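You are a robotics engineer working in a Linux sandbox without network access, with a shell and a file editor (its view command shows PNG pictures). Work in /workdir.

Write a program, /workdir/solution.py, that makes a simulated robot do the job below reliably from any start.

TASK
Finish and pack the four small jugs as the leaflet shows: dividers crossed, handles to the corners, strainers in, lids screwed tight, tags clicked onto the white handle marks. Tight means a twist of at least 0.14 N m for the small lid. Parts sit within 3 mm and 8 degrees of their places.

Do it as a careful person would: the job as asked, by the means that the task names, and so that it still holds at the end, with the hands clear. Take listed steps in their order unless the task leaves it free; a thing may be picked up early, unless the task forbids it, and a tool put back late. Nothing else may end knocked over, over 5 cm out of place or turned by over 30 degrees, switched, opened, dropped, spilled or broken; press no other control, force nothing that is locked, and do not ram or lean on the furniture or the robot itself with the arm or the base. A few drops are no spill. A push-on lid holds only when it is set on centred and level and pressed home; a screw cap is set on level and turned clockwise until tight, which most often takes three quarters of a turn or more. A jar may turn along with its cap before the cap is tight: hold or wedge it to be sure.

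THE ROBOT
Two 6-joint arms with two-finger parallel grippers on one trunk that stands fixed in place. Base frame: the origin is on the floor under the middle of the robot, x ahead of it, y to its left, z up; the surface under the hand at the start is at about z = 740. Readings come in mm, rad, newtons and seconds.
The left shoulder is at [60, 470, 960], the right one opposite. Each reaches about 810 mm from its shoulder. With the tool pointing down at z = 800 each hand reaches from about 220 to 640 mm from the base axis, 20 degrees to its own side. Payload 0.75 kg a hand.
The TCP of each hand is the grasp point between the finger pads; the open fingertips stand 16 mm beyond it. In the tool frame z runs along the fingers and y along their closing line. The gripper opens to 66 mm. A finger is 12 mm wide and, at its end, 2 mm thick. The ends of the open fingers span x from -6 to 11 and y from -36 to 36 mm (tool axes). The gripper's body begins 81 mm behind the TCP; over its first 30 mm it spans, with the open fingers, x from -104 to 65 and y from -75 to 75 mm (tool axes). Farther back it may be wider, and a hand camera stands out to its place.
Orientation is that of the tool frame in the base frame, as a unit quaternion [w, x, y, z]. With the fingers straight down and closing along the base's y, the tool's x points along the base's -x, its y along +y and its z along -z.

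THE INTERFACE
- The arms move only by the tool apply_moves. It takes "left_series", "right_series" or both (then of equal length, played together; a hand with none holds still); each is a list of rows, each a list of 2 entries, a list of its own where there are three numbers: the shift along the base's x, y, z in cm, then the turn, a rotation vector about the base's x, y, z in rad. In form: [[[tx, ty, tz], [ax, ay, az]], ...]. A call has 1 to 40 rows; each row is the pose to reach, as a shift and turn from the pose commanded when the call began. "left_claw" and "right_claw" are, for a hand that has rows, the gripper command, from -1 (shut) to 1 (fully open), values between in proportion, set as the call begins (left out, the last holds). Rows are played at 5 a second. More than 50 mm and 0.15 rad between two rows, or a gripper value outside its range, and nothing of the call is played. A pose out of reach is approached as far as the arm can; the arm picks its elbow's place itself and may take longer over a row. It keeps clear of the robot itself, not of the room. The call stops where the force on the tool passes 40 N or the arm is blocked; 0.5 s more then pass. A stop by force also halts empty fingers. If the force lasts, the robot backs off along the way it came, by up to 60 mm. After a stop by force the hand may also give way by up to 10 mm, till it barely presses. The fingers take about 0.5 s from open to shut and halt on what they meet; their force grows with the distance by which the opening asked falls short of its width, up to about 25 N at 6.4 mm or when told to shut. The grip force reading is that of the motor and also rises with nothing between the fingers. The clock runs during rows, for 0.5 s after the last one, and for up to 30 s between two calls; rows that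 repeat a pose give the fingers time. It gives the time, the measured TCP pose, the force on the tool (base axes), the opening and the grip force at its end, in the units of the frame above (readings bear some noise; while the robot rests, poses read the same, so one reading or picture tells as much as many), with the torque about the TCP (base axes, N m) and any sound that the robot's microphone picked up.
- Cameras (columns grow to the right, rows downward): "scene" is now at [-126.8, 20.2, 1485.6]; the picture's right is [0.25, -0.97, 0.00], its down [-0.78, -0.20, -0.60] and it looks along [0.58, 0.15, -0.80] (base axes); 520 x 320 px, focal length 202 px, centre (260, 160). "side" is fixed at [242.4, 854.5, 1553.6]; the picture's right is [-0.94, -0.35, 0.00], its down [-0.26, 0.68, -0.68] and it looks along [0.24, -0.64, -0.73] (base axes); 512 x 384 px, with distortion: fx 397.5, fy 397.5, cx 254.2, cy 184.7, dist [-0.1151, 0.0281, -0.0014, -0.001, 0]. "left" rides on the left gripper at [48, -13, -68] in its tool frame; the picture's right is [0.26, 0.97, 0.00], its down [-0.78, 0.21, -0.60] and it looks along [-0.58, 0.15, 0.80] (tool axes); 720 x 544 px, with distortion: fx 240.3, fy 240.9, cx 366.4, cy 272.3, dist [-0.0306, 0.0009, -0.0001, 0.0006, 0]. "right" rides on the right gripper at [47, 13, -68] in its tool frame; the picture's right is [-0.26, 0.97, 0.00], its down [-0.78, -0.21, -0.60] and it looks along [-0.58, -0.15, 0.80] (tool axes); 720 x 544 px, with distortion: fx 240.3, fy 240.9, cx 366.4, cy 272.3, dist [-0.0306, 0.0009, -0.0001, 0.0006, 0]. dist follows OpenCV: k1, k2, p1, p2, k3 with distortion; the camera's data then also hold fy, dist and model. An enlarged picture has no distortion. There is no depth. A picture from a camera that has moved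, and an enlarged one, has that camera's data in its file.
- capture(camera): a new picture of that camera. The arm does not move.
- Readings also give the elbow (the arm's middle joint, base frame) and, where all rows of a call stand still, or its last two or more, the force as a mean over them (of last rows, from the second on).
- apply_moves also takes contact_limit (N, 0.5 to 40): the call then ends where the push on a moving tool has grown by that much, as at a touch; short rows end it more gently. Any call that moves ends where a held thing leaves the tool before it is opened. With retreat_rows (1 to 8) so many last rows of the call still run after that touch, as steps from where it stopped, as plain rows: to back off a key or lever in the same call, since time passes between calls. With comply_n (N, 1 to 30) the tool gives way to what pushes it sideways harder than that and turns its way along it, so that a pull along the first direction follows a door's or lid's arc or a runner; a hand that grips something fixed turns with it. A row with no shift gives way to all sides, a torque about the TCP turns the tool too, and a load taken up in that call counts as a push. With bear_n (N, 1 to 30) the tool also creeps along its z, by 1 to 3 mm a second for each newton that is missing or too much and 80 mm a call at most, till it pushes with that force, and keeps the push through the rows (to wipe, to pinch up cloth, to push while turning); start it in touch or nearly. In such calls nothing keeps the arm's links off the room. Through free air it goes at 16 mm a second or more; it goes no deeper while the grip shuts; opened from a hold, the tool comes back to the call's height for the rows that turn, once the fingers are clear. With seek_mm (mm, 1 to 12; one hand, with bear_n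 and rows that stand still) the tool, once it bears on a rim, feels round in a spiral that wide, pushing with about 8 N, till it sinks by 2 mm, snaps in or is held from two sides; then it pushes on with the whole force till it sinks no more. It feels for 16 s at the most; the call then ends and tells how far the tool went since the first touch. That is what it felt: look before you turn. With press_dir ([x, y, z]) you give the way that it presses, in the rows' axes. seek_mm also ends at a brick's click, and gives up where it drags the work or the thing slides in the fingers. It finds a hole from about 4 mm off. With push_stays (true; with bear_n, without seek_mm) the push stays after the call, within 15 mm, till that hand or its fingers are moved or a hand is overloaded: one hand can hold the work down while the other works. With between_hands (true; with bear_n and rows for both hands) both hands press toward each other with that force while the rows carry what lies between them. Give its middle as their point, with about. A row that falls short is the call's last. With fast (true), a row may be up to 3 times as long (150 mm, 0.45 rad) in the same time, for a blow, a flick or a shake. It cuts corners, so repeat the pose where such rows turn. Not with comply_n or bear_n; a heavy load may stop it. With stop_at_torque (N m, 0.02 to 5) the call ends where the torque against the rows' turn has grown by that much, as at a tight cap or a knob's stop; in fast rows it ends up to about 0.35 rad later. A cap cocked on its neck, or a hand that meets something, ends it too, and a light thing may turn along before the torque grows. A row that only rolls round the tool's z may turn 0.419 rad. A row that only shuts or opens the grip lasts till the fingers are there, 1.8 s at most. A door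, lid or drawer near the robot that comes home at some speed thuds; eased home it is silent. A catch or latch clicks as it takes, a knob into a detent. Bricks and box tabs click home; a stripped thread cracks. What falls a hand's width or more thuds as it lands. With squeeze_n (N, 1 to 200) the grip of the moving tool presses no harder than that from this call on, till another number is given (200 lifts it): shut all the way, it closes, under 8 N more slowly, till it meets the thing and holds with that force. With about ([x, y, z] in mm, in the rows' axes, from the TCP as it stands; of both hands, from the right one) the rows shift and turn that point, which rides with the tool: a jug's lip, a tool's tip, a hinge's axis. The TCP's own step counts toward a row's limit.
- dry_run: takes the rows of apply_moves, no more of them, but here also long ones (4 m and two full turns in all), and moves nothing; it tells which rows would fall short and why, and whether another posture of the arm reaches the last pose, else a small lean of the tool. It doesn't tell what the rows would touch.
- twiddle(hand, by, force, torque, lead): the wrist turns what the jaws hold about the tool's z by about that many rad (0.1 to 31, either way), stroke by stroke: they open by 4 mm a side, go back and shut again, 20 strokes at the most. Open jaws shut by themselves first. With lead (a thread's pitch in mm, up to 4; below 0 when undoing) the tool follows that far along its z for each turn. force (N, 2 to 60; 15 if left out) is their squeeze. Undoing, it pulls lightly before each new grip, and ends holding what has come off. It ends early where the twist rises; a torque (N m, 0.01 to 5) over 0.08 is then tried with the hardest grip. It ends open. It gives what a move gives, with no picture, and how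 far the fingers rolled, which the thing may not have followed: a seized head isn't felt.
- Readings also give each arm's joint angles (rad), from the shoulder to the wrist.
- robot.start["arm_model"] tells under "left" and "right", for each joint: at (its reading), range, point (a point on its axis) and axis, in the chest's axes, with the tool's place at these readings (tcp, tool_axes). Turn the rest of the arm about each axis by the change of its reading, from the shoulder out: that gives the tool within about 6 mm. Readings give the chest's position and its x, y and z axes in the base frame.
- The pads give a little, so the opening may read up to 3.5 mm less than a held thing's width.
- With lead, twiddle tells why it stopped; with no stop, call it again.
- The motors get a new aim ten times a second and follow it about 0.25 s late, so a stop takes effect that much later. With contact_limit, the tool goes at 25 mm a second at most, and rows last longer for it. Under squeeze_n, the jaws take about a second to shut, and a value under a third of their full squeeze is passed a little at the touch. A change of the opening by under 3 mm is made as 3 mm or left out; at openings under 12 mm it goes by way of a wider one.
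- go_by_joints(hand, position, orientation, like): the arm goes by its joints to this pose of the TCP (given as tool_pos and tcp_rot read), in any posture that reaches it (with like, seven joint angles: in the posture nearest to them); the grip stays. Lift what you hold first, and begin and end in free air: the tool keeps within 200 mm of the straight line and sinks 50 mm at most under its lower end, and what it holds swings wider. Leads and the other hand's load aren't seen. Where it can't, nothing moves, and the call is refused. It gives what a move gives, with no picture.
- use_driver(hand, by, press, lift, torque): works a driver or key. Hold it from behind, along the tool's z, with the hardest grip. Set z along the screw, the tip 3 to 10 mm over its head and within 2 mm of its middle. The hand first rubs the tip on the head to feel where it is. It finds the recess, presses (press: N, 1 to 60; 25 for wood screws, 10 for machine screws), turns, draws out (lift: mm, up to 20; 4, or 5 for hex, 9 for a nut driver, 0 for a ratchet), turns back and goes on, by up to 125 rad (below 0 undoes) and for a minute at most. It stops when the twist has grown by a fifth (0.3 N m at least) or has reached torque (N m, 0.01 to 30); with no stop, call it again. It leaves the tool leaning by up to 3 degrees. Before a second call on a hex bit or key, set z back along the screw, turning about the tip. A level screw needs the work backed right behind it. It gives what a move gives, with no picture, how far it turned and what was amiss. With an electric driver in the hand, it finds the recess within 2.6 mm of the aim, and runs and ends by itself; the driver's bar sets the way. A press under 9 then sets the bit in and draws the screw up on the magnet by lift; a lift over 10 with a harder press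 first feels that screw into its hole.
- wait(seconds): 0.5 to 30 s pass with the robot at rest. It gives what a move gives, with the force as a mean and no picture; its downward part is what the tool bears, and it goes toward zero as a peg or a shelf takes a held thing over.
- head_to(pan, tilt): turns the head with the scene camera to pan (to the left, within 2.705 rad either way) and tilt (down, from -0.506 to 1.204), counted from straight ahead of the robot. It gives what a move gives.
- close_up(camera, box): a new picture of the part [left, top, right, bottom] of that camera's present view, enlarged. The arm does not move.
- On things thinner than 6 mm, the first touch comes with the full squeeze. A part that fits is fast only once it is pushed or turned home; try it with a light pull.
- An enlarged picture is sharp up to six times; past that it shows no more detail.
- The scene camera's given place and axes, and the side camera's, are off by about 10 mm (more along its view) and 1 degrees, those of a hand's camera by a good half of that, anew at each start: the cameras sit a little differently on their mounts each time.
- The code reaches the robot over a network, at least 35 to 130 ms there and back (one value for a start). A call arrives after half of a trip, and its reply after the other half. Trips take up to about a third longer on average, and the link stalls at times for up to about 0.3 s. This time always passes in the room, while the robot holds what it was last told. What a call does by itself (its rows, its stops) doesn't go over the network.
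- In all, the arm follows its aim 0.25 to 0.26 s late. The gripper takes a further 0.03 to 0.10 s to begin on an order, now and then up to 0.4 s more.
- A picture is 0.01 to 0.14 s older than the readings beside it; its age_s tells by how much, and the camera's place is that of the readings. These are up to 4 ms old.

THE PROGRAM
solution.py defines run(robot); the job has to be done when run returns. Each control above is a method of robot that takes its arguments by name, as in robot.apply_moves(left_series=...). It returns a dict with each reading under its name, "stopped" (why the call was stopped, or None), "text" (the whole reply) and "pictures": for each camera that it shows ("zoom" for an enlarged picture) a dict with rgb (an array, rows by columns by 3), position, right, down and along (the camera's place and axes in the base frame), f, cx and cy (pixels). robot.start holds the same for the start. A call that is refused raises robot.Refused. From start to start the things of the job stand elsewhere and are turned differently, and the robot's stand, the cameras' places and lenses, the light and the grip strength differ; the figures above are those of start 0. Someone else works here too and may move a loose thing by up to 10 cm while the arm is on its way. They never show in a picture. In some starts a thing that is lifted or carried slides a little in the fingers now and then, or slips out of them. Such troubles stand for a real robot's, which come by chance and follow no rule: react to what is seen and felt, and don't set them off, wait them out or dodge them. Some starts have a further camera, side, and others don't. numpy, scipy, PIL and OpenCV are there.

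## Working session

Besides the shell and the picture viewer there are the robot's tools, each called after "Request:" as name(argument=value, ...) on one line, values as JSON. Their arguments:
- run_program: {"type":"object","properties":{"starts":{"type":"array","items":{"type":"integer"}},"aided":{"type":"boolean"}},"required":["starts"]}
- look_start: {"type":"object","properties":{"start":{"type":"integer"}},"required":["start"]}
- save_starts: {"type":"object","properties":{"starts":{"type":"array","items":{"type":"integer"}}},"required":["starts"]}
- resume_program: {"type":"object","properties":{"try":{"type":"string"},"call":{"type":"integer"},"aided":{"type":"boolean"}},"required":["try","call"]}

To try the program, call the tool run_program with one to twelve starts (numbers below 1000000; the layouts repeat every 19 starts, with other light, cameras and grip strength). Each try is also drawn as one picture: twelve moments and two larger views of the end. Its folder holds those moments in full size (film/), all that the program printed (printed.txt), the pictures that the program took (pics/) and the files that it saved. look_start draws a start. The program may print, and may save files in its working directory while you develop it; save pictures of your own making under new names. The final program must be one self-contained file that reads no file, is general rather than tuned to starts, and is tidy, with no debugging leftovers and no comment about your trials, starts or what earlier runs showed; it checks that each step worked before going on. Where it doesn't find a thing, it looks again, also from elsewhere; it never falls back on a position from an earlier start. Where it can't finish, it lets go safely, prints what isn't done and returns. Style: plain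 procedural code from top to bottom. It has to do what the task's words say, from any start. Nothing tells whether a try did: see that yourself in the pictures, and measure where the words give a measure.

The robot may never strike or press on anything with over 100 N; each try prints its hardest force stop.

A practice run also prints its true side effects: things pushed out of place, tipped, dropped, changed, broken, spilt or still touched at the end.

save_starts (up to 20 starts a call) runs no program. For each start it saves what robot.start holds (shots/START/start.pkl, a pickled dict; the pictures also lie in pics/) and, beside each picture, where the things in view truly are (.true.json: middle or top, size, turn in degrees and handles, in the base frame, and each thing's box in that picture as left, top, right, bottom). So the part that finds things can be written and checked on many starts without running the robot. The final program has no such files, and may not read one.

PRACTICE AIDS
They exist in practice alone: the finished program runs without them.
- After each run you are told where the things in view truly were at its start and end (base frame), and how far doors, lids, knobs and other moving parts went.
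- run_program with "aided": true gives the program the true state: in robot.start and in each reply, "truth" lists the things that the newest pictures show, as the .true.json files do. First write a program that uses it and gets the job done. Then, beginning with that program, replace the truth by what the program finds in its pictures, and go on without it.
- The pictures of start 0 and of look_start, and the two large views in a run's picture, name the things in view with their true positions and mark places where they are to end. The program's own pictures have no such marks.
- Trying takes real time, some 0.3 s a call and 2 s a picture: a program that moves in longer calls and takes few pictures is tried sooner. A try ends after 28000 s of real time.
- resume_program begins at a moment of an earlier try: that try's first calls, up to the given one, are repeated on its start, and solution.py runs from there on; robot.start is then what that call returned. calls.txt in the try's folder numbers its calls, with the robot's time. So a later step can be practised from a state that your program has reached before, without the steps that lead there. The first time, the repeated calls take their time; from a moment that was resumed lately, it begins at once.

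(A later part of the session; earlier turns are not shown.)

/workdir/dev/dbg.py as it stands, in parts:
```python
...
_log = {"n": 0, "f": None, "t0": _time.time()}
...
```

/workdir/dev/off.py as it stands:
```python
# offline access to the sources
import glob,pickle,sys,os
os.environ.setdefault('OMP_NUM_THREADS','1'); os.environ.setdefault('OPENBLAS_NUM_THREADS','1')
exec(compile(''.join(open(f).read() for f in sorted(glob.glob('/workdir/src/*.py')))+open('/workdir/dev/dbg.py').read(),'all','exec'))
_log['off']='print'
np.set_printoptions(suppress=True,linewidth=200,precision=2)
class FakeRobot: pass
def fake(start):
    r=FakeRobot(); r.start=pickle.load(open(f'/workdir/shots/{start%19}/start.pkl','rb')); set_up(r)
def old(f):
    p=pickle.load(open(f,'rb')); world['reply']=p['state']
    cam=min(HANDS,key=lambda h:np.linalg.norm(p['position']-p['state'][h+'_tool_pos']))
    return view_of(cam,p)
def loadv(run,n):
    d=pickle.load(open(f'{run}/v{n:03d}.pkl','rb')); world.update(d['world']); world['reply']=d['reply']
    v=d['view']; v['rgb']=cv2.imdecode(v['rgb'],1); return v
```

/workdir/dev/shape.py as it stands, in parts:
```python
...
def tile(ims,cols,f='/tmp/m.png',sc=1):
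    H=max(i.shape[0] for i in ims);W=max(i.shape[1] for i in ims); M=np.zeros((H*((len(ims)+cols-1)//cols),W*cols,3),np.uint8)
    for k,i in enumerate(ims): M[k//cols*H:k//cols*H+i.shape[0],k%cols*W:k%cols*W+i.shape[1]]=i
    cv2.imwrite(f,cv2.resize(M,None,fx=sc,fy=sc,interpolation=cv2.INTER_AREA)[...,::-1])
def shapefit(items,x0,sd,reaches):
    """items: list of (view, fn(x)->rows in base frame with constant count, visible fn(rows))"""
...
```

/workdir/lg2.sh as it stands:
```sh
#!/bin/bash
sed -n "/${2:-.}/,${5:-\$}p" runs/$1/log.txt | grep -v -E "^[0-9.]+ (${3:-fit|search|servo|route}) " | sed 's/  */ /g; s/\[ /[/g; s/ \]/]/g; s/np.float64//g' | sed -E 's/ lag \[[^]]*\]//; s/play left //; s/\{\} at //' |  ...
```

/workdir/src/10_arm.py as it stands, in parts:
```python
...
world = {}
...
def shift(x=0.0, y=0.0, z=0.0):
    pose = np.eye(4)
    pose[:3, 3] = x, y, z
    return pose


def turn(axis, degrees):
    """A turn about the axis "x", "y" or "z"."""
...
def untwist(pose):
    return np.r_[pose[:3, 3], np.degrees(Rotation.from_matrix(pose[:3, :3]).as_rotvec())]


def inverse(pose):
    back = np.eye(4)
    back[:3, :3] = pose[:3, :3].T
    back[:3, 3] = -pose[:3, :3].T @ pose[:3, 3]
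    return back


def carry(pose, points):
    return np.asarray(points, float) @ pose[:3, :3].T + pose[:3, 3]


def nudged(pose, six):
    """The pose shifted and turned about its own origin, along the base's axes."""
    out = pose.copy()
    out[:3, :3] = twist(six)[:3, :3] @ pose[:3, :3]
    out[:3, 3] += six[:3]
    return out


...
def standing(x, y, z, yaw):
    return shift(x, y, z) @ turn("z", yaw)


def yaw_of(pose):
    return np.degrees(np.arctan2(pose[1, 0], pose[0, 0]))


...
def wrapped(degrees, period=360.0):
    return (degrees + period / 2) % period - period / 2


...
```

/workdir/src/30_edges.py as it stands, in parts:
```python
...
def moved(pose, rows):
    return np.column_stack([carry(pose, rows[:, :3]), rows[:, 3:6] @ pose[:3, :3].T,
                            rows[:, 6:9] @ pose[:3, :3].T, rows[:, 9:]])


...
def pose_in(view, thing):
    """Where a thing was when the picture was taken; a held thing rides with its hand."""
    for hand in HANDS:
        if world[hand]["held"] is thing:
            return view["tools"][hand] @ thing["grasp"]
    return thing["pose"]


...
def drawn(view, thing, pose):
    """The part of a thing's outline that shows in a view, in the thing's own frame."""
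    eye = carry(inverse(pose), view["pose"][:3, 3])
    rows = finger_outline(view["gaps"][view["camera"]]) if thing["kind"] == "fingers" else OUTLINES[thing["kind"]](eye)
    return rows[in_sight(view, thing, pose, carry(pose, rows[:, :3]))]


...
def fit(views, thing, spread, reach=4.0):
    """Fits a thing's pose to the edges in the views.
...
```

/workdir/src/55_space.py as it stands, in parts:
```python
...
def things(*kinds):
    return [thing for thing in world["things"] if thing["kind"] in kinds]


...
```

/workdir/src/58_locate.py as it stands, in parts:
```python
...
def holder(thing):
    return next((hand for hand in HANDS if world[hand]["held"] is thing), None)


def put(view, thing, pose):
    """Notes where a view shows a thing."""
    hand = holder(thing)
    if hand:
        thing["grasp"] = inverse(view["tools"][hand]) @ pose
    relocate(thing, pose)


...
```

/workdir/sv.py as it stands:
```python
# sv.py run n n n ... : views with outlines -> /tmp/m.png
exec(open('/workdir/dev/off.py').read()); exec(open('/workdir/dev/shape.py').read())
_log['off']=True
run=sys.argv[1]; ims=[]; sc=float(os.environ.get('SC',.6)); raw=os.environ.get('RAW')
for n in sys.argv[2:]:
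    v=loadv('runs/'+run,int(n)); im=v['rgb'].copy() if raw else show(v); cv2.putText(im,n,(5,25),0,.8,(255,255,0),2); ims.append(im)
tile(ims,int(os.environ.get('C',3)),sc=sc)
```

Request:
resume_program(try="028_start0", call=464, aided=true)

```text
start 0: the program ran to its end; ended at 681 s after 45 calls; force stops 0; side effects: none; picture: runs/035_start0/film.png
truly, at the start (base frame, mm): display carton middle [489.0, 194.0, 790.0], turned -90.0 degrees; card divider middle [535.0, -90.0, 785.0], turned -90.0 degrees; card divider middle [618.0, -72.0, 785.0], turned -99.0 degrees; small jug middle [383.0, 412.0, 826.0], turned -2.0 degrees; tea strainer middle [404.0, 26.0, 767.0], turned -86.0 degrees; small jug middle [353.0, 533.0, 826.0], turned -5.0 degrees; tea strainer middle [407.0, -57.0, 767.0], turned -103.0 degrees; small jug middle [566.0, 418.0, 826.0], turned 19.0 degrees; tea strainer middle [412.0, -131.0, 767.0], turned -92.0 degrees; small jug middle [632.0, 583.0, 826.0], turned -9.0 degrees; tea strainer middle [515.0, -258.0, 767.0], turned -88.0 degrees; small lid middle [311.0, 36.0, 756.0], turned 38.0 degrees; clip tag middle [460.0, -14.0, 780.0], turned -90.0 degrees; small lid middle [311.0, -52.0, 756.0], turned 32.0 degrees; clip tag middle [460.0, -68.0, 780.0], turned -90.0 degrees; small lid middle [312.0, -141.0, 756.0], turned 43.0 degrees
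truly, at the end (base frame, mm): display carton middle [485.0, 193.0, 790.0], turned -90.0 degrees; card divider middle [486.0, 192.0, 789.0], turned -90.0 degrees; card divider middle [486.0, 193.0, 789.0], turned 0.0 degrees; small jug middle [551.0, 121.0, 830.0], turned 136.0 degrees; small jug middle [420.0, 129.0, 830.0], turned 44.0 degrees; tea strainer middle [537.0, 247.0, 876.0], turned -173.0 degrees; small jug middle [552.0, 262.0, 830.0], turned -135.0 degrees; tea strainer middle [436.0, 143.0, 876.0], turned -16.0 degrees; small jug middle [416.0, 262.0, 830.0], turned -45.0 degrees; tea strainer middle [432.0, 248.0, 876.0], turned -46.0 degrees; small lid middle [293.0, 95.0, 756.0], turned 40.0 degrees; clip tag middle [393.0, 102.0, 894.0], turned 44.0 degrees; small lid middle [311.0, -52.0, 756.0], turned 32.0 degrees; clip tag middle [460.0, -68.0, 780.0], turned -90.0 degrees; small lid middle [312.0, -141.0, 756.0], turned 43.0 degrees; clip tag middle [460.0, -122.0, 780.0], turned -90.0 degrees
left 5.372307200874047
hung [-3.   3.   2.6] [-0.8 -1.9  5.4 -0.7 -0.3 -0.1] gap 18.4  [[417.0, 125.0, 830.0], 45.0, 1, [743.0, 917.0]] [[390.0, 97.0, 899.0], 44.0, 1, [871.0, 927.0]]
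5 [ 0.7 -1.9  4.3] [-0.6 -2.3  5.3 -0.8 -0.3 -0.1] gap 18.6  [[417.0, 125.0, 830.0], 46.0, 1, [743.0, 917.0]] [[390.0, 96.0, 899.0], 44.0, 1, [871.0, 927.0]]
10 [ 2.8 -5.6  9.3] [ 0.4 -4.8  4.6 -1.4 -0.7 -0.4] gap 18.6  [[417.0, 124.0, 831.0], 45.0, 2, [743.0, 919.0]] [[391.0, 94.0, 898.0], 44.0, 1, [871.0, 926.0]]
15 [ 2.3 -4.7 10.8] [-0.4 -5.1  2.  -1.6 -0.9 -0.3] gap 18.6  [[417.0, 123.0, 831.0], 45.0, 2, [742.0, 919.0]] [[391.0, 93.0, 896.0], 44.0, 2, [868.0, 924.0]]
20 [ 0.4 -3.5 13.7] [-0.  -5.5  1.1 -1.8 -1.1 -0.6] gap 18.6  [[418.0, 123.0, 831.0], 45.0, 2, [742.0, 920.0]] [[391.0, 93.0, 895.0], 44.0, 2, [867.0, 923.0]]
25 [ 0.  -2.6 16.7] [ 0.7 -6.4  0.7 -2.  -1.5 -0.8] gap 18.6  [[418.0, 123.0, 831.0], 44.0, 3, [741.0, 921.0]] [[392.0, 92.0, 894.0], 44.0, 2, [866.0, 922.0]]
30 [-2.8  0.4 19.2] [ 1.1 -7.2 -0.3 -2.2 -1.7 -1. ] gap 18.6  [[419.0, 122.0, 831.0], 43.0, 3, [741.0, 921.0]] [[392.0, 91.0, 894.0], 43.0, 3, [866.0, 922.0]]
end [ 1.1 -2.3 -3.3] [ 1.1 -7.2 -0.3 -0.  -0.  -1.1] gap 34.7  [[420.0, 129.0, 830.0], 44.0, 0, [744.0, 916.0]] [[393.0, 102.0, 894.0], 44.0, 3, [865.0, 922.0]]
```

```bash
cd /workdir; ./lg2.sh 035_start0 'checkpoint tagheld' 'fit|search|servo|route' 220; ls runs/035_start0 | tr '\n' ' '
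```

```text
650.1 checkpoint tagheld call 474
655.8 25 [397.56 93.9 1010.61] F [3.8, -4.9, -0.3] M [-0.2, -0.05, -0.06] gap 18.40 25.00 
655.8 view 118 left
655.8 hold tag pose [400.03 98.95 1001.47] 44.07 tilt 2.29 found 0.67
655.8 view 119 left
655.8 match jug [428.61 139.69 746.51] 44.05 0.19 by [-0.03 -0.65 0.06 -0.16 -0.1 -0.54] found 0.76 0.78
658.1 4 [393.61 92.64 994.89] F [7.2, -9.9, 2.4] M [0.21, -0.01, 0.04] gap 18.40 24.50 
659.5 4 [392.66 95.02 974.82] F [2.8, -4.8, -0.6] M [-0.08, -0.14, -0.06] gap 18.40 25.20 
661.0 5 [394.71 93.04 959.72] F [0.6, -2.0, 3.1] M [0.17, 0.05, 0.02] gap 18.40 24.90 
662.0 2 [394.09 94.4 954.98] F [-2.6, 3.1, 0.8] M [-0.1, -0.13, 0.0] gap 18.40 24.80 
662.0 view 120 left
662.0 hold tag pose [396.62 99.74 945.66] 44.61 tilt 0.66 found 0.73
662.0 view 121 left
662.0 match jug [428.69 139.75 746.8] 43.91 0.11 by [0.09 0.05 0.28 -0.09 -0.06 -0.15] found 0.71 0.72
663.9 2 [390.67 99.11 947.46] F [7.9, -10.5, 0.8] M [0.08, 0.12, 0.04] gap 18.40 25.00 
664.9 2 [387.72 99.58 947.69] F [6.5, -7.2, -0.1] M [0.19, 0.04, 0.02] gap 18.40 25.00 
664.9 view 122 left
665.9 2 [387.55 99.4 941.13] F [7.4, -9.2, 0.3] M [0.18, 0.05, 0.05] gap 18.40 25.00 
666.8 2 [386.58 99.79 936.68] F [7.7, -9.8, 0.1] M [0.16, 0.08, 0.02] gap 18.40 25.30 
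668.0 3 [387.2 98.96 933.82] F [-6.1, 7.0, 1.4] M [-0.11, 0.0, -0.07] gap 18.40 24.60 
669.0 2 [387.44 98.18 933.83] F [-5.1, 4.1, 5.2] M [0.13, 0.18, 0.1] gap 18.20 24.30 
669.9 2 [388.02 96.54 933.88] F [-2.6, 0.0, 8.8] M [0.17, 0.22, 0.09] gap 18.40 24.60 
670.7 1 [387.81 96.92 933.93] F [-3.0, 3.0, 2.6] M [0.05, 0.09, 0.06] gap 18.40 24.90 
670.7 LEFT 5.37 [-0.78 -1.91 5.38 -0.71 -0.26 -0.09]
670.7 view 123 left
670.7 view 124 left
670.7 checkpoint hung call 494
671.8 2 [388.02 96.54 933.88] F [0.7, -1.9, 4.3] M [0.15, 0.08, 0.08] gap 18.60 25.30 
671.8 view 125 left
672.8 2 [388.91 94.14 933.24] F [2.8, -5.6, 9.3] M [0.17, 0.09, 0.05] gap 18.60 24.50 
672.8 view 126 left
673.8 2 [388.03 93.9 930.56] F [2.3, -4.7, 10.8] M [0.14, 0.18, 0.02] gap 18.60 25.20 
673.8 view 127 left
674.9 2 [388.39 93.52 929.75] F [0.4, -3.5, 13.7] M [0.18, 0.22, 0.03] gap 18.60 25.00 
674.9 view 128 left
675.9 2 [389.05 92.65 929.27] F [0.0, -2.6, 16.7] M [0.25, 0.24, 0.05] gap 18.60 24.90 
675.9 view 129 left
676.9 2 [389.34 91.95 928.27] F [-2.8, 0.4, 19.2] M [0.31, 0.28, -0.04] gap 18.60 25.00 
676.9 view 130 left
678.5 4 {'left_claw': (0.06060606060606055)} at [390.47 95.59 914.62] F [0.1, -0.7, 4.0] M [0.17, 0.02, -0.03] gap 34.70 0.00 
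680.7 8 [392.39 94.6 962.15] F [1.1, -2.3, -3.3] M [-0.12, -0.18, -0.01] gap 34.70 0.00 
680.7 view 131 left
calls.txt cp_hung.pkl cp_tagheld.pkl film film.png log.txt pics printed.txt solution.py v116.pkl v117.pkl v118.pkl v119.pkl v120.pkl v121.pkl v122.pkl v123.pkl v124.pkl v125.pkl v126.pkl v127.pkl v128.pkl v129.pkl v130.pkl v131.pkl 
```

View /workdir/runs/035_start0/film.png

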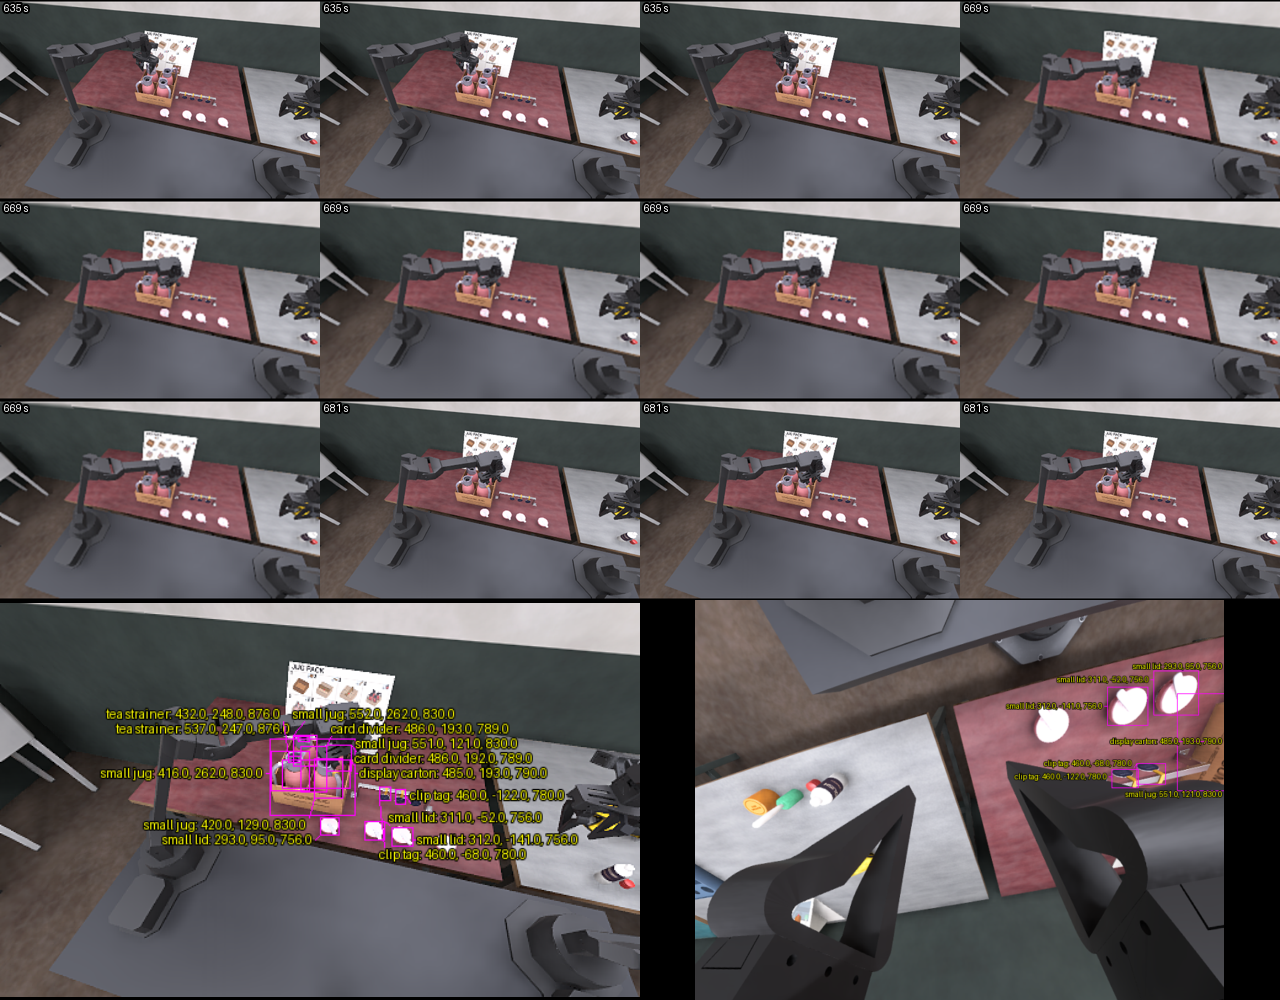

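```bash
cd /workdir; RAW=1 SC=0.62 python sv.py 035_start0 122 123 126 127 130 131; grep -n -i "click\|sound\|heard" runs/035_start0/log.txt runs/035_start0/calls.txt | head; tail -5 runs/035_start0/calls.txt
```

```text
505 676.9 s apply_moves
506 676.9 s close_up
507 678.5 s apply_moves
508 680.7 s apply_moves
509 680.7 s close_up
```

View /tmp/m.png

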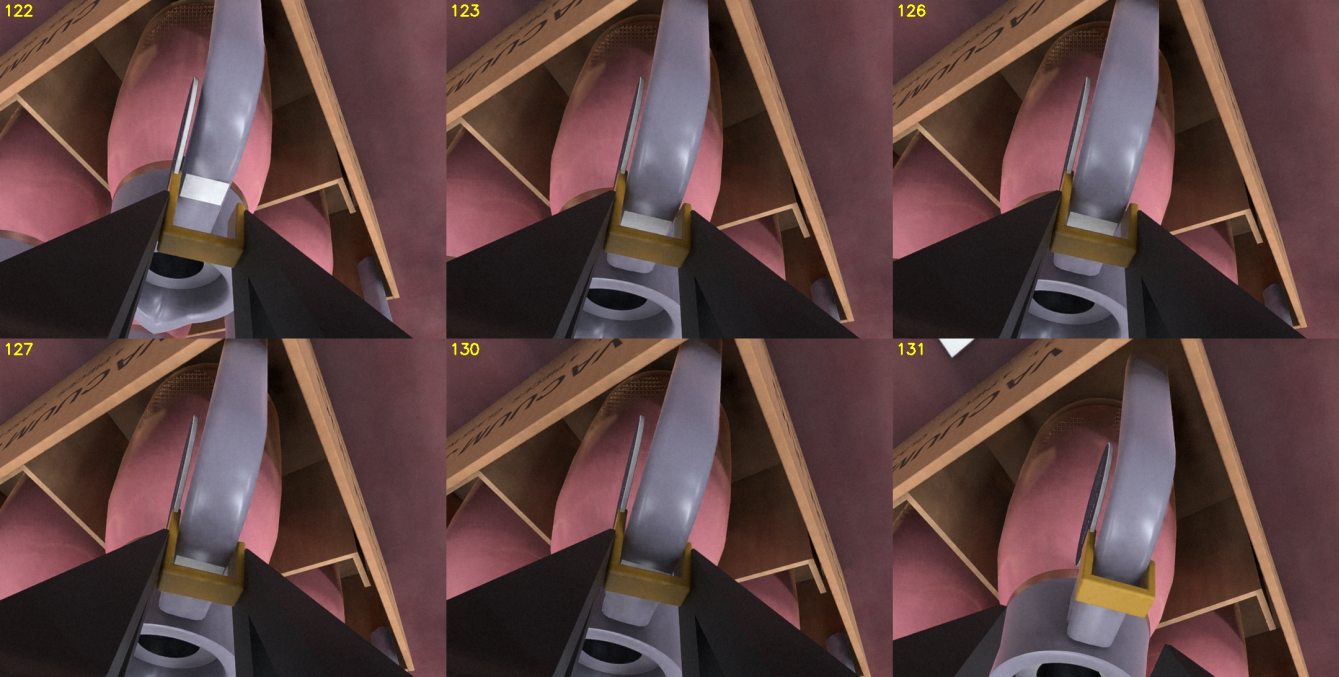

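```bash
cd /workdir; python - <<'E'
import pickle
for n in (126,127,128,129,130,131):
    d=pickle.load(open('runs/035_start0/v%03d.pkl'%n,'rb')); r=d['reply']
    if n==127: print(list(r.keys())); print(r['text'])
    print(n,{k:v for k,v in r.items() if not k.startswith(('left','right','chest','head','text','truth'))})
    T=r.get('truth')
    if T and n in(127,131): print([t for t in (T if isinstance(T,list) else T['things']) if 'tag' in t['name']][:1])
E
grep -h -o "\['[^]]*'\]" runs/*/log.txt | sed 's/[0-9.]\+/N/g' | sort | uniq -c | sort -rn | head -20
```

```text
126 {'stopped': None, 't': 672.8}
['stopped', 'text', 't', 'left_tool_pos', 'left_tcp_rot', 'left_ft_force', 'left_moment', 'left_finger_gap', 'left_gripper_force', 'left_joint angles', 'left_elbow', 'right_tool_pos', 'right_tcp_rot', 'right_ft_force', 'right_moment', 'right_finger_gap', 'right_gripper_force', 'right_joint angles', 'right_elbow', "left joints allow a turn about the tool's z of", 'chest position', 'chest axes', 'head pan, tilt', 'truth']
t: 673.8
left_tool_pos: [388.4, 97.9, 926.3]
left_tcp_rot: [0.101, -0.379, 0.92, 0.03]
left_ft_force: [2.3, -4.7, 10.8]
left_moment: [0.14, 0.18, 0.02]
left_finger_gap: 18.6
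left_gripper_force: 25.2
left_joint angles: [0.932, 0.532, 0.0, 1.262, -0.215, 1.36, 1.759]
left_elbow: [180.9, 307.0, 1187.9]
right_tool_pos: [259.9, -437.8, 1019.8]
right_tcp_rot: [0.022, 0.011, 1.0, 0.01]
right_ft_force: [0.1, -0.4, -0.1]
right_moment: [-0.02, 0.01, -0.03]
right_finger_gap: 55.9
right_gripper_force: 0.0
right_joint angles: [0.147, -0.548, 0.0, 2.211, 0.012, 1.431, 0.168]
right_elbow: [-44.0, -485.0, 1247.1]
left joints allow a turn about the tool's z of: [4.712, -1.222]
chest position: [-0.3, 0.2, 959.9]
chest axes: [[1.0, 0.0, 0.0002], [0.0, 1.0, 0.0], [-0.0002, 0.0, 1.0]]
head pan, tilt: [0.248, 0.932]
127 {'stopped': None, 't': 673.8}
[{'name': 'clip tag', 'centre': [391.0, 93.0, 896.0], 'size': [36.0, 21.0, 55.0], 'yaw': 44.0, 'tilt': 2, 'foot_top_z': [868.0, 924.0]}]
128 {'stopped': None, 't': 674.9}
129 {'stopped': None, 't': 675.9}
130 {'stopped': None, 't': 676.9}
131 {'stopped': None, 't': 680.7}
[{'name': 'clip tag', 'centre': [393.0, 102.0, 894.0], 'size': [36.0, 21.0, 55.0], 'yaw': 44.0, 'tilt': 3, 'foot_top_z': [865.0, 922.0]}]
      2 ['stopped', 'text', 'taken', 'truth', 'pictures']
      2 ['stopped', 'text', 't', 'left_tool_pos', 'left_tcp_rot', 'left_ft_force', 'left_moment', 'left_finger_gap', 'left_gripper_force', 'left_joint angles', 'left_elbow', 'right_tool_pos', 'right_tcp_rot', 'right_ft_force', 'right_moment', 'right_finger_gap', 'right_gripper_force', 'right_joint angles', 'right_elbow', "right joints allow a turn about the tool's z of", 'chest position', 'chest axes', 'head pan, tilt', 'truth', 'pictures']
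      2 ['stopped', 'text', 'N times; it has an f, cx and cy of its own', 'truth', 'pictures']
      1 ['stops so far: N, the hardest at N N', 'stopped in row N (left hand): the force on the tool passed its limit at N N (the readings are from after the stop); the commanded pose is now the measured one']
      1 ['stopped in row N (left hand): the torque grew by the amount asked; the commanded pose is now the measured one']
```

```bash
cd /workdir; cat dev/off.py dev/shape.py | head -80; python - <<'E'
import json,glob
for f in sorted(glob.glob('start0/pics/*.json'))[:2]: print(f, open(f).read()[:600])
print(glob.glob('shots/0/*')+glob.glob('shots/0/pics/*'))
d=json.load(open(glob.glob('shots/0/pics/*scene*.true.json')[0])); print(str(d)[:3000])
E
```

```text
# offline access to the sources
import glob,pickle,sys,os
os.environ.setdefault('OMP_NUM_THREADS','1'); os.environ.setdefault('OPENBLAS_NUM_THREADS','1')
exec(compile(''.join(open(f).read() for f in sorted(glob.glob('/workdir/src/*.py')))+open('/workdir/dev/dbg.py').read(),'all','exec'))
_log['off']='print'
np.set_printoptions(suppress=True,linewidth=200,precision=2)
class FakeRobot: pass
def fake(start):
    r=FakeRobot(); r.start=pickle.load(open(f'/workdir/shots/{start%19}/start.pkl','rb')); set_up(r)
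def old(f):
    p=pickle.load(open(f,'rb')); world['reply']=p['state']
    cam=min(HANDS,key=lambda h:np.linalg.norm(p['position']-p['state'][h+'_tool_pos']))
    return view_of(cam,p)
def loadv(run,n):
    d=pickle.load(open(f'{run}/v{n:03d}.pkl','rb')); world.update(d['world']); world['reply']=d['reply']
    v=d['view']; v['rgb']=cv2.imdecode(v['rgb'],1); return v
from scipy.optimize import least_squares
def overlay(view,rowsets,f=None,scale=1,reach=None):
    im=cv2.resize(view['rgb'],None,fx=scale,fy=scale,interpolation=cv2.INTER_CUBIC)
    for rows in rowsets:
        if len(rows)==0: continue
        for p in project(view,rows[:,:3]):
            if np.isfinite(p).all(): cv2.circle(im,tuple(int(v) for v in ((p+0.5)*scale-0.5)*16),16,(0,255,0),-1,cv2.LINE_AA,4)
    if f: cv2.imwrite(f,im[...,::-1])
    return im
def show(view,things=None,f=None,scale=1):
    return overlay(view,[moved(pose_in(view,t),drawn(view,t,pose_in(view,t))) for t in (things or world['things'])],f,scale)
def tile(ims,cols,f='/tmp/m.png',sc=1):
    H=max(i.shape[0] for i in ims);W=max(i.shape[1] for i in ims); M=np.zeros((H*((len(ims)+cols-1)//cols),W*cols,3),np.uint8)
    for k,i in enumerate(ims): M[k//cols*H:k//cols*H+i.shape[0],k%cols*W:k%cols*W+i.shape[1]]=i
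    cv2.imwrite(f,cv2.resize(M,None,fx=sc,fy=sc,interpolation=cv2.INTER_AREA)[...,::-1])
def shapefit(items,x0,sd,reaches):
    """items: list of (view, fn(x)->rows in base frame with constant count, visible fn(rows))"""
    x=np.array(x0,float); sd=np.array(sd,float)
    for reach in reaches:
        A=np.diag(sd**-2); b=-(x-x0)/sd**2; tot=[]
        for view,fn,vis,idx in items:
            rows=fn(x); ok=vis(rows,x); r=rows[ok]
            if len(r)<3: continue
            px,ac,off,sure=nearest_edges(view,r,reach); J=np.zeros((len(r),len(x)))
            for k in idx:
                d=x.copy(); d[k]+=sd[k]*1e-3; J[:,k]=((project(view,fn(d)[ok][:,:3])-px)*ac).sum(1)/(sd[k]*1e-3)
            w=sure/(1+(off/(0.5*reach))**2)**2; A+=J.T*w@J; b+=J.T@(w*off); tot+=list(off[sure>0.2])
        x+=np.linalg.solve(A,b)
    print('n',len(tot),'mad px',1.48*np.median(np.abs(tot))); return x,np.sqrt(np.diag(np.linalg.inv(A)))
def warp(view,pose,axes,lo,hi,at,ppm,grid=10):
    """picture on the plane of the thing's frame spanned by two axes (a right, b up), third coordinate = at"""
    a,b=axes; c=3-a-b; W=int((hi[0]-lo[0])*ppm); H=int((hi[1]-lo[1])*ppm)
    P=np.zeros((H,W,3)); P[...,a]=lo[0]+np.arange(W)/ppm; P[...,b]=(hi[1]-np.arange(H)/ppm)[:,None]; P[...,c]=at
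    im=cv2.remap(view['rgb'],np.nan_to_num(project(view,carry(pose,P)),nan=-9).astype(np.float32),None,cv2.INTER_CUBIC); im=(255*(im/255.)**.7).astype(np.uint8); o=im.copy()
    for x in np.arange(np.ceil(lo[0]/grid)*grid,hi[0],grid): cv2.line(o,(int((x-lo[0])*ppm),0),(int((x-lo[0])*ppm),H),(0,255,0))
    for y in np.arange(np.ceil(lo[1]/grid)*grid,hi[1],grid): cv2.line(o,(0,int((hi[1]-y)*ppm)),(W,int((hi[1]-y)*ppm)),(0,255,0))
    im=cv2.addWeighted(im,.7,o,.3,0)
    for x in np.arange(np.ceil(lo[0]/grid)*grid,hi[0],grid): cv2.putText(im,'%d'%x,(int((x-lo[0])*ppm)-8,H-3),0,.35,(255,255,0))
    for y in np.arange(np.ceil(lo[1]/grid)*grid,hi[1],grid): cv2.putText(im,'%d'%y,(0,int((hi[1]-y)*ppm)+4),0,.35,(255,255,0))
    return im
def jugpose(x,y,yaw): return standing(x,y,740,yaw)@shift(20)
start0/pics/000_left.json {"position": [260.1, 161.4, 1127.8], "right": [-0.2551, 0.9669, 0.0135], "down": [0.7801, 0.1975, 0.5936], "along": [0.5713, 0.162, -0.8046], "f": 240.3, "cx": 366.4, "cy": 272.3, "fy": 240.9, "dist": [-0.0306, 0.0009, -0.0001, 0.0006, 0], "model": "radial", "age_s": 0.046}
start0/pics/000_right.json {"position": [222.9, -91.0, 1135.5], "right": [0.2488, 0.9684, -0.0155], "down": [0.7817, -0.1913, 0.5936], "along": [0.5719, -0.1598, -0.8046], "f": 240.3, "cx": 366.4, "cy": 272.3, "fy": 240.9, "dist": [-0.0306, 0.0009, -0.0001, 0.0006, 0], "model": "radial", "age_s": 0.038}
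['shots/0/start.pkl', 'shots/0/pics', 'shots/0/pics/000_scene.png', 'shots/0/pics/000_left.json', 'shots/0/pics/000_left.png', 'shots/0/pics/000_side.true.json', 'shots/0/pics/000_scene.json', 'shots/0/pics/000_scene.true.json', 'shots/0/pics/000_right.true.json', 'shots/0/pics/000_right.png', 'shots/0/pics/000_left.true.json', 'shots/0/pics/000_side.json', 'shots/0/pics/000_right.json', 'shots/0/pics/000_side.png']
{'time_s': 0.0, 'things': [{'name': 'display carton', 'centre': [489.0, 194.0, 790.0], 'size': [251.0, 251.0, 100.0], 'yaw': -90.0, 'tilt': 0, 'foot_top_z': [740.0, 840.0], 'box': [219, 108, 289, 172]}, {'name': 'card divider', 'centre': [535.0, -90.0, 785.0], 'size': [240.0, 56.0, 90.0], 'yaw': -90.0, 'tilt': 0, 'foot_top_z': [740.0, 830.0], 'box': [292, 131, 351, 154]}, {'name': 'card divider', 'centre': [618.0, -72.0, 785.0], 'size': [240.0, 56.0, 90.0], 'yaw': -99.0, 'tilt': 180, 'foot_top_z': [740.0, 830.0], 'box': [292, 113, 346, 139]}, {'name': 'small jug', 'centre': [383.0, 412.0, 826.0], 'size': [128.0, 88.0, 172.0], 'yaw': -2.0, 'tilt': 0, 'foot_top_z': [740.0, 912.0], 'box': [189, 117, 217, 158]}, {'name': 'tea strainer', 'centre': [404.0, 26.0, 767.0], 'size': [42.0, 42.0, 54.0], 'yaw': -86.0, 'tilt': 0, 'foot_top_z': [740.0, 794.0], 'box': [285, 155, 295, 169]}, {'name': 'small jug', 'centre': [353.0, 533.0, 826.0], 'size': [128.0, 88.0, 172.0], 'yaw': -5.0, 'tilt': 0, 'foot_top_z': [740.0, 912.0], 'box': [157, 117, 191, 158]}, {'name': 'tea strainer', 'centre': [407.0, -57.0, 767.0], 'size': [42.0, 42.0, 54.0], 'yaw': -103.0, 'tilt': 0, 'foot_top_z': [740.0, 794.0], 'box': [305, 158, 315, 172]}, {'name': 'small jug', 'centre': [566.0, 418.0, 826.0], 'size': [128.0, 88.0, 172.0], 'yaw': 19.0, 'tilt': 0, 'foot_top_z': [740.0, 912.0], 'box': [206,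 91, 227, 130]}, {'name': 'tea strainer', 'centre': [412.0, -131.0, 767.0], 'size': [42.0, 42.0, 54.0], 'yaw': -92.0, 'tilt': 0, 'foot_top_z': [740.0, 794.0], 'box': [322, 161, 333, 174]}, {'name': 'small jug', 'centre': [632.0, 583.0, 826.0], 'size': [128.0, 88.0, 172.0], 'yaw': -9.0, 'tilt': 0, 'foot_top_z': [740.0, 912.0], 'box': [178, 82, 205, 116]}, {'name': 'tea strainer', 'centre': [515.0, -258.0, 767.0], 'size': [42.0, 42.0, 54.0], 'yaw': -88.0, 'tilt': 0, 'foot_top_z': [740.0, 794.0], 'box': [352, 148, 364, 161]}, {'name': 'small lid', 'centre': [311.0, 36.0, 756.0], 'size': [73.0, 59.0, 32.0], 'yaw': 38.0, 'tilt': 0, 'foot_top_z': [740.0, 772.0], 'box': [275, 173, 290, 187]}, {'name': 'clip tag', 'centre': [460.0, -14.0, 780.0], 'size': [36.0, 21.0, 55.0], 'yaw': -90.0, 'tilt': 0, 'foot_top_z': [753.0, 808.0], 'box': [296, 147, 304, 158]}, {'name': 'small lid', 'centre': [311.0, -52.0, 756.0], 'size': [73.0, 59.0, 32.0], 'yaw': 32.0, 'tilt': 0, 'foot_top_z': [740.0, 772.0], 'box': [296, 177, 312, 192]}, {'name': 'clip tag', 'centre': [460.0, -68.0, 780.0], 'size': [36.0, 21.0, 55.0], 'yaw': -90.0, 'tilt': 0, 'foot_top_z': [753.0, 808.0], 'box': [308, 149, 317, 160]}, {'name': 'small lid', 'centre': [312.0, -141.0, 756.0], 'size': [73.0, 59.0, 32.0], 'yaw': 43.0, 'tilt': 0, 'foot_top_z': [740.0, 772.0], 'box': [318, 182, 335, 197]}]}
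```

```bash
cd /workdir; python - <<'E'
exec(open('dev/off.py').read()); exec(open('dev/shape.py').read())
_log['off']=True
ims=[]
for n in (123,127,130,131):
    v=loadv('runs/035_start0',n); im=v['rgb'].copy(); print(im.shape)
    h,w=im.shape[:2]
    ims.append(cv2.resize(im[int(h*.42):int(h*.95),int(w*.28):int(w*.68)],None,fx=2.2,fy=2.2,interpolation=cv2.INTER_CUBIC))
tile(ims,2,sc=1)
E
```

```text
(546, 720, 3)
(546, 720, 3)
(546, 720, 3)
(546, 720, 3)
```

View /tmp/m.png

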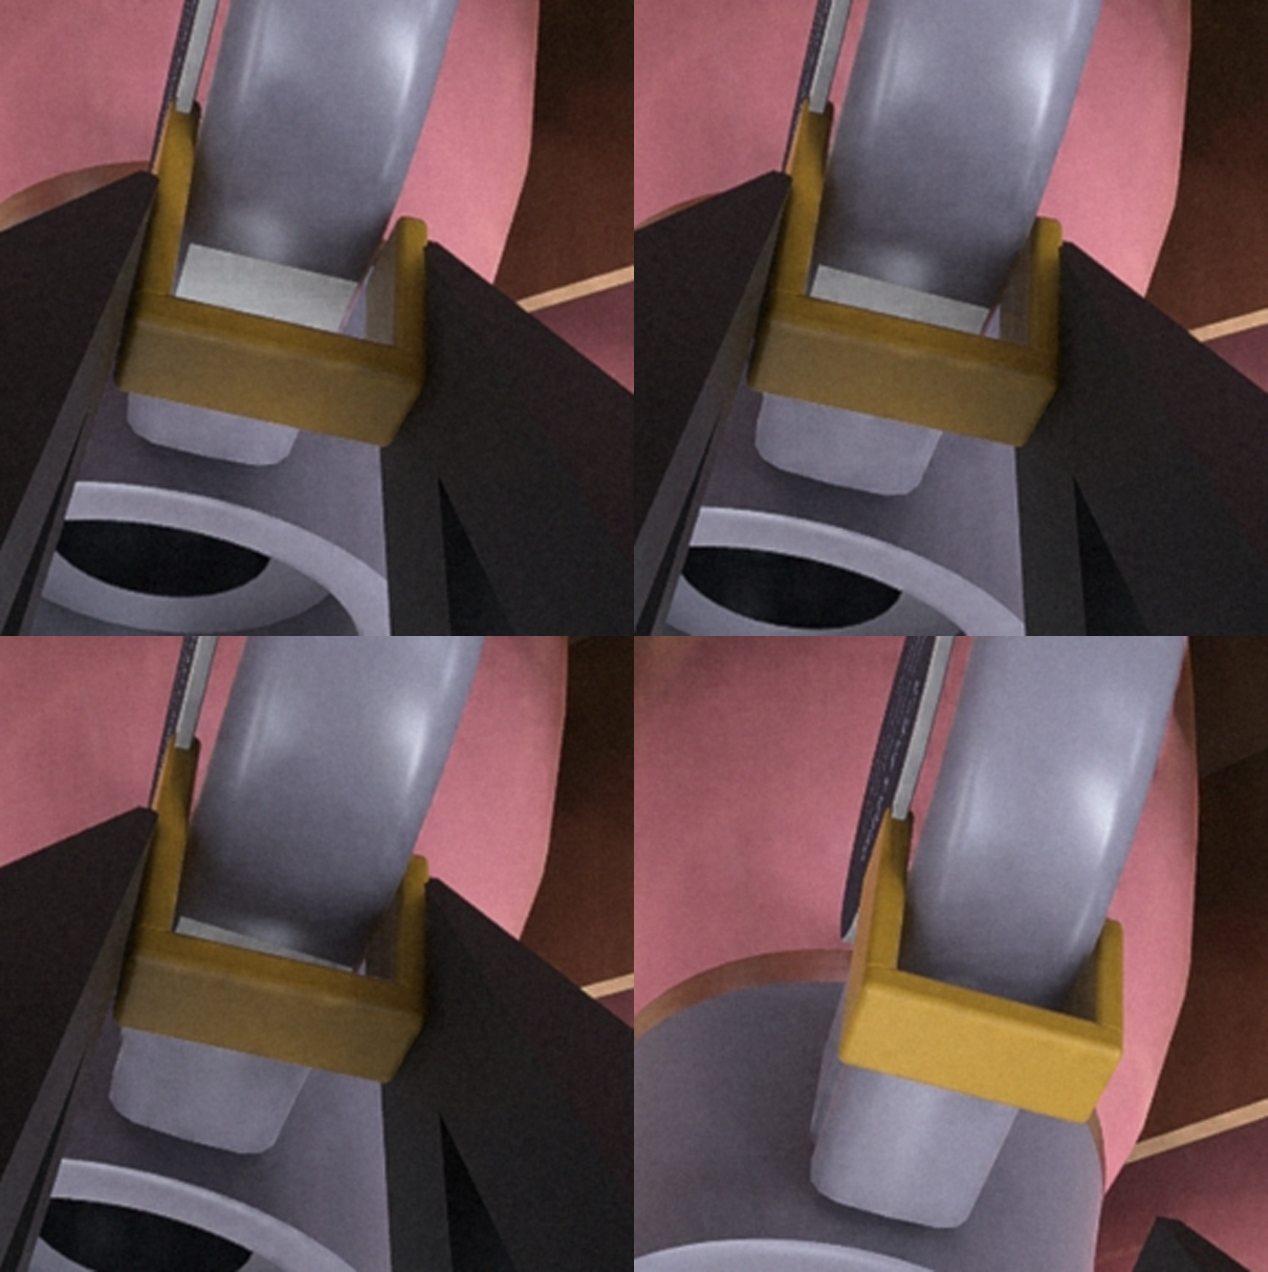

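```bash
cd /workdir; python - <<'E'
exec(open('dev/off.py').read()); exec(open('dev/shape.py').read())
_log['off']=True
for n in range(116,132):
    v=loadv('runs/035_start0',n); T=world['reply'].get('truth') or []
    T=T if isinstance(T,list) else T['things']
    j=[ (t['centre'],t['yaw'],t['tilt']) for t in T if t['name']=='small jug' and abs(t['centre'][0]-420)<15 and t['centre'][1]<150]
    g=[ (t['centre'],t['yaw'],t['tilt'],t['foot_top_z']) for t in T if t['name']=='clip tag' and abs(t['centre'][1]+14)<140 and t['centre'][1]>-30]
    tag=[t for t in things('tag') if t['pose'][1,3]>-30][0]
    jug=min(things('jug'),key=lambda j:np.linalg.norm(j['pose'][:2,3]-(430,140)))
    print(n,j,g,'| mine tag c',carry(tag['pose'],(0,0,-27.5)),'jug c',carry(jug['pose'],(-20,0,86)), 'grasp', tag.get('grasp',np.eye(4))[:3,3])
E
python -c "
from PIL import Image
i=Image.open('/workdir/start0/pics/000_side.png'); print(i.size); i.resize((i.size[0]*2,i.size[1]*2),Image.LANCZOS).save('/tmp/m.png')"
```

```text
116 [([416.0, 127.0, 830.0], 45.0, 0)] [([460.0, -14.0, 780.0], -90.0, 0, [753.0, 808.0])] | mine tag c [460.  -16.  780.5] jug c [414.39 126.3  832.46] grasp [0. 0. 0.]
117 [([416.0, 127.0, 830.0], 45.0, 0)] [([460.0, -14.0, 780.0], -90.0, 0, [753.0, 808.0])] | mine tag c [456.62 -17.   780.85] jug c [414.39 126.3  832.46] grasp [0. 0. 0.]
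118 [([416.0, 127.0, 830.0], 45.0, 0)] [([401.0, 95.0, 976.0], 45.0, 2, [947.0, 1004.0])] | mine tag c [400.76  96.15 973.29] jug c [414.39 126.3  832.46] grasp [ 0.09 -0.04 10.28]
119 [([416.0, 127.0, 830.0], 45.0, 0)] [([401.0, 95.0, 976.0], 45.0, 2, [947.0, 1004.0])] | mine tag c [401.05  99.35 973.99] jug c [414.39 126.3  832.46] grasp [-2.47  1.8  10.09]
120 [([416.0, 127.0, 830.0], 45.0, 0)] [([396.0, 95.0, 920.0], 45.0, 1, [892.0, 948.0])] | mine tag c [396.26  99.28 918.39] jug c [414.23 125.79 832.51] grasp [-2.47  1.8  10.09]
121 [([416.0, 127.0, 830.0], 45.0, 0)] [([396.0, 95.0, 920.0], 45.0, 1, [892.0, 948.0])] | mine tag c [396.4   99.96 918.16] jug c [414.23 125.79 832.51] grasp [-2.68  1.89 10.36]
122 [([416.0, 127.0, 830.0], 45.0, 0)] [([390.0, 100.0, 913.0], 44.0, 0, [885.0, 940.0])] | mine tag c [390.37 104.64 910.9 ] jug c [414.28 125.88 832.8 ] grasp [-2.68  1.89 10.36]
123 [([417.0, 125.0, 830.0], 45.0, 1)] [([390.0, 97.0, 899.0], 44.0, 1, [871.0, 927.0])] | mine tag c [390.57 101.43 897.08] jug c [414.28 125.88 832.8 ] grasp [-2.68  1.89 10.36]
124 [([417.0, 125.0, 830.0], 45.0, 1)] [([390.0, 97.0, 899.0], 44.0, 1, [871.0, 927.0])] | mine tag c [390.57 101.43 897.08] jug c [414.28 125.88 832.8 ] grasp [-2.68  1.89 10.36]
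125 [([417.0, 125.0, 830.0], 46.0, 1)] [([390.0, 96.0, 899.0], 44.0, 1, [871.0, 927.0])] | mine tag c [390.83 100.98 897.02] jug c [414.28 125.88 832.8 ] grasp [-2.68  1.89 10.36]
126 [([417.0, 124.0, 831.0], 46.0, 2)] [([391.0, 94.0, 898.0], 44.0, 1, [871.0, 926.0])] | mine tag c [391.98  98.2  896.35] jug c [414.28 125.88 832.8 ] grasp [-2.68  1.89 10.36]
127 [([417.0, 123.0, 831.0], 45.0, 2)] [([391.0, 93.0, 896.0], 44.0, 2, [868.0, 924.0])] | mine tag c [391.22  97.85 893.67] jug c [414.28 125.88 832.8 ] grasp [-2.68  1.89 10.36]
128 [([418.0, 123.0, 831.0], 45.0, 2)] [([391.0, 93.0, 895.0], 44.0, 2, [867.0, 923.0])] | mine tag c [391.76  97.31 892.86] jug c [414.28 125.88 832.8 ] grasp [-2.68  1.89 10.36]
129 [([418.0, 123.0, 831.0], 44.0, 3)] [([392.0, 92.0, 894.0], 44.0, 2, [866.0, 923.0])] | mine tag c [392.64  96.27 892.38] jug c [414.28 125.88 832.8 ] grasp [-2.68  1.89 10.36]
130 [([419.0, 122.0, 831.0], 43.0, 3)] [([392.0, 91.0, 894.0], 43.0, 3, [866.0, 922.0])] | mine tag c [393.1   95.43 891.39] jug c [414.28 125.88 832.8 ] grasp [-2.68  1.89 10.36]
131 [([420.0, 129.0, 830.0], 44.0, 0)] [([393.0, 102.0, 894.0], 44.0, 3, [865.0, 922.0])] | mine tag c [392.29  96.51 891.36] jug c [414.28 125.88 832.8 ] grasp [-2.68  1.89 10.36]
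(512, 384)
```

View /tmp/m.png

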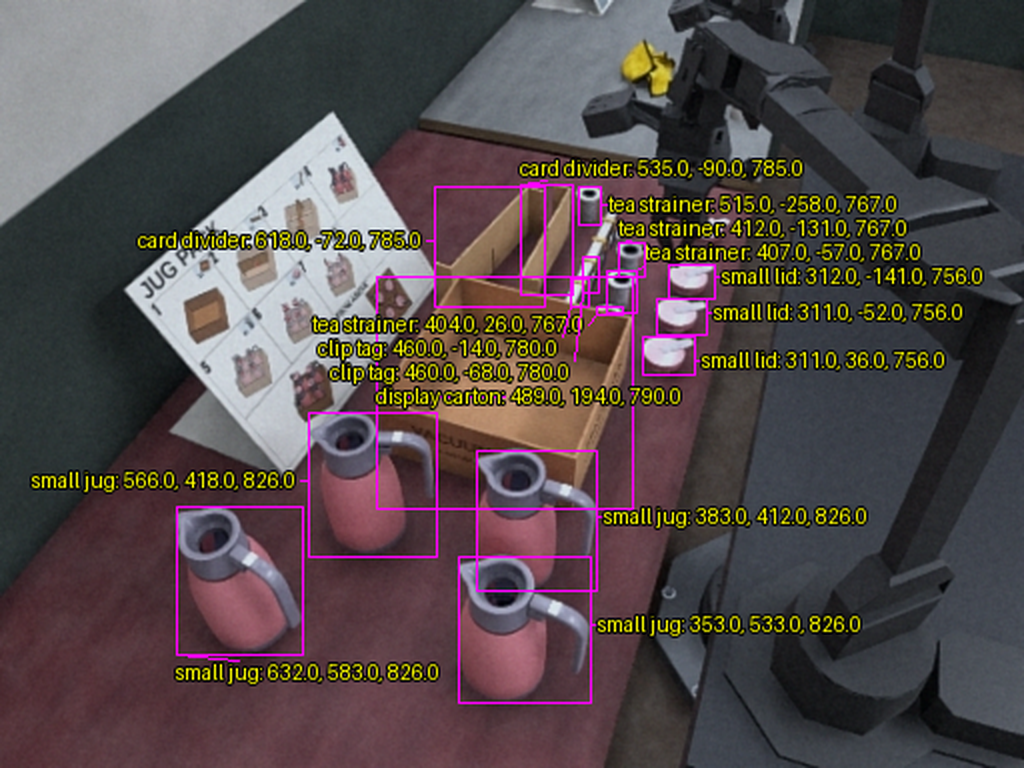

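```bash
cd /workdir; cat > dev/truecam.py <<'E'
exec(open('/workdir/dev/off.py').read()); exec(open('/workdir/dev/shape.py').read())
_log['off']=True
def truths():
    T=world['reply'].get('truth') or []
    return T if isinstance(T,list) else T['things']
NAME={'jug':('small jug',(-20,0,86)),'carton':('display carton',(0,0,50)),'tag':('clip tag',(0,0,-27.5)),'lid':('small lid',(-7.2,0,16)),'strainer':('tea strainer',(0,0,27)),'divider':('card divider',(0,0,45)),'cross divider':('card divider',(0,0,45))}
def truepose(t,T):
    if t['kind'] not in NAME: return None
    nm,c=NAME[t['kind']]; mine=carry(t['pose'],c)
    C=[x for x in T if x['name']==nm and np.linalg.norm(np.array(x['centre'])-mine)<14 and ('divider' not in nm or abs(wrapped(x['yaw']-yaw_of(t['pose']),180))<20)]
    if not C: return None
    x=C[0]; yaw=yaw_of(t['pose'])+wrapped(x['yaw']-yaw_of(t['pose']),180 if 'divider' in nm else 90 if t['kind']=='carton' else 360)
    return standing(*x['centre'],yaw)@shift(*-np.array(c,float)),x['tilt']
def camfit(v,kinds=('jug','carton','divider','cross divider')):
    T=truths(); rows=[]
    for t in things(*kinds):
        p=truepose(t,T)
        if p and p[1] in (0,180) and not holder(t):
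            r=drawn(v,t,t['pose']); rows.append(moved(p[0],r))
    rows=np.concatenate(rows); C=v['pose']
    def fn(x): return moved(C@inverse(nudged(C,x)),rows)
    x,sd=shapefit([(v,fn,lambda r,x:np.ones(len(r),bool),range(6))],np.zeros(6),[5,5,5,1,1,1],[14,14,10,8,6,4,3,3,2,2])
    return x,sd
E
python - <<'E'
exec(open('dev/truecam.py').read())
for n in (118,119,120,121,122):
    v=loadv('runs/035_start0',n); x,sd=camfit(v); print(n,'cam nudge',x,'sd',sd)
    tag=world['left']['held']; tp=truepose(tag,truths())[0]
    C=nudged(v['pose'],x)
    for k in range(2):
        nud,_,f=fit([v],tag,(3,3,3,3,3,3),3); put(v,tag,nudged(pose_in(v,tag),nud))
    mine=inverse(v['pose'])@tag['pose']; tru=inverse(C)@tp
    print('   tag in cam mine',carry(mine,(0,0,-27.5)),'true',carry(tru,(0,0,-27.5)),'| in tool mine',carry(world['left']['mount']@mine,(0,0,-27.5)),'true',carry(world['left']['mount']@tru,(0,0,-27.5)),f, 'top',tag['grasp'][:3,3],untwist(tag['grasp']@turn('y',180))[3:])
E
```

```text
n 440 mad px 0.9618641909956932
118 cam nudge [ 2.51 -0.77 -2.13  0.15 -0.14  0.62] sd [0.13 0.1  0.12 0.03 0.03 0.02]
   tag in cam mine [  3.2  -20.2  112.46] true [  2.41 -19.91 105.98] | in tool mine [ 4.58  1.93 36.97] true [ 7.92  0.26 31.6 ] 0.6933333333333334 top [-2.72  1.84 10.45] [-0.15 15.38  0.33]
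n 562 mad px 0.7860447391495109
119 cam nudge [ 3.09 -0.64 -3.6   0.29 -0.24  0.82] sd [0.18 0.16 0.15 0.04 0.05 0.03]
   tag in cam mine [  3.24 -20.17 112.55] true [  2.48 -19.29 104.7 ] | in tool mine [ 4.51  1.99 37.03] true [ 8.19  0.27 30.21] 0.6857142857142857 top [-2.71  1.76 10.49] [-0.45 15.21  0.18]
n 239 mad px 0.9365438425540924
120 cam nudge [ 3.13  0.18 -3.64  0.08 -0.28  0.87] sd [0.13 0.12 0.12 0.04 0.04 0.03]
   tag in cam mine [  3.38 -20.1  112.51] true [  2.62 -20.12 104.1 ] | in tool mine [ 4.52  2.14 36.95] true [ 9.22  0.13 30.22] 0.72 top [-2.71  1.89 10.42] [-0.52 15.25 -0.05]
n 392 mad px 0.6077401061356068
121 cam nudge [ 3.37 -0.01 -3.69  0.13 -0.26  0.89] sd [0.19 0.14 0.15 0.05 0.06 0.03]
   tag in cam mine [  3.5  -20.12 112.53] true [  2.8  -20.1  104.07] | in tool mine [ 4.55  2.25 36.98] true [ 9.27  0.31 30.19] 0.6933333333333334 top [-2.77  1.86 10.47] [-0.83 15.45 -0.16]
n 290 mad px 0.9940135064721107
122 cam nudge [ 3.21 -0.09 -3.56  0.18 -0.21  0.82] sd [0.12 0.11 0.11 0.04 0.04 0.03]
   tag in cam mine [  3.42 -20.1  112.63] true [  2.57 -19.82 104.38] | in tool mine [ 4.46  2.19 37.04] true [ 8.81  0.19 30.27] 0.7162162162162162 top [-2.76  1.85 10.51] [-0.78 15.2  -0.37]
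```

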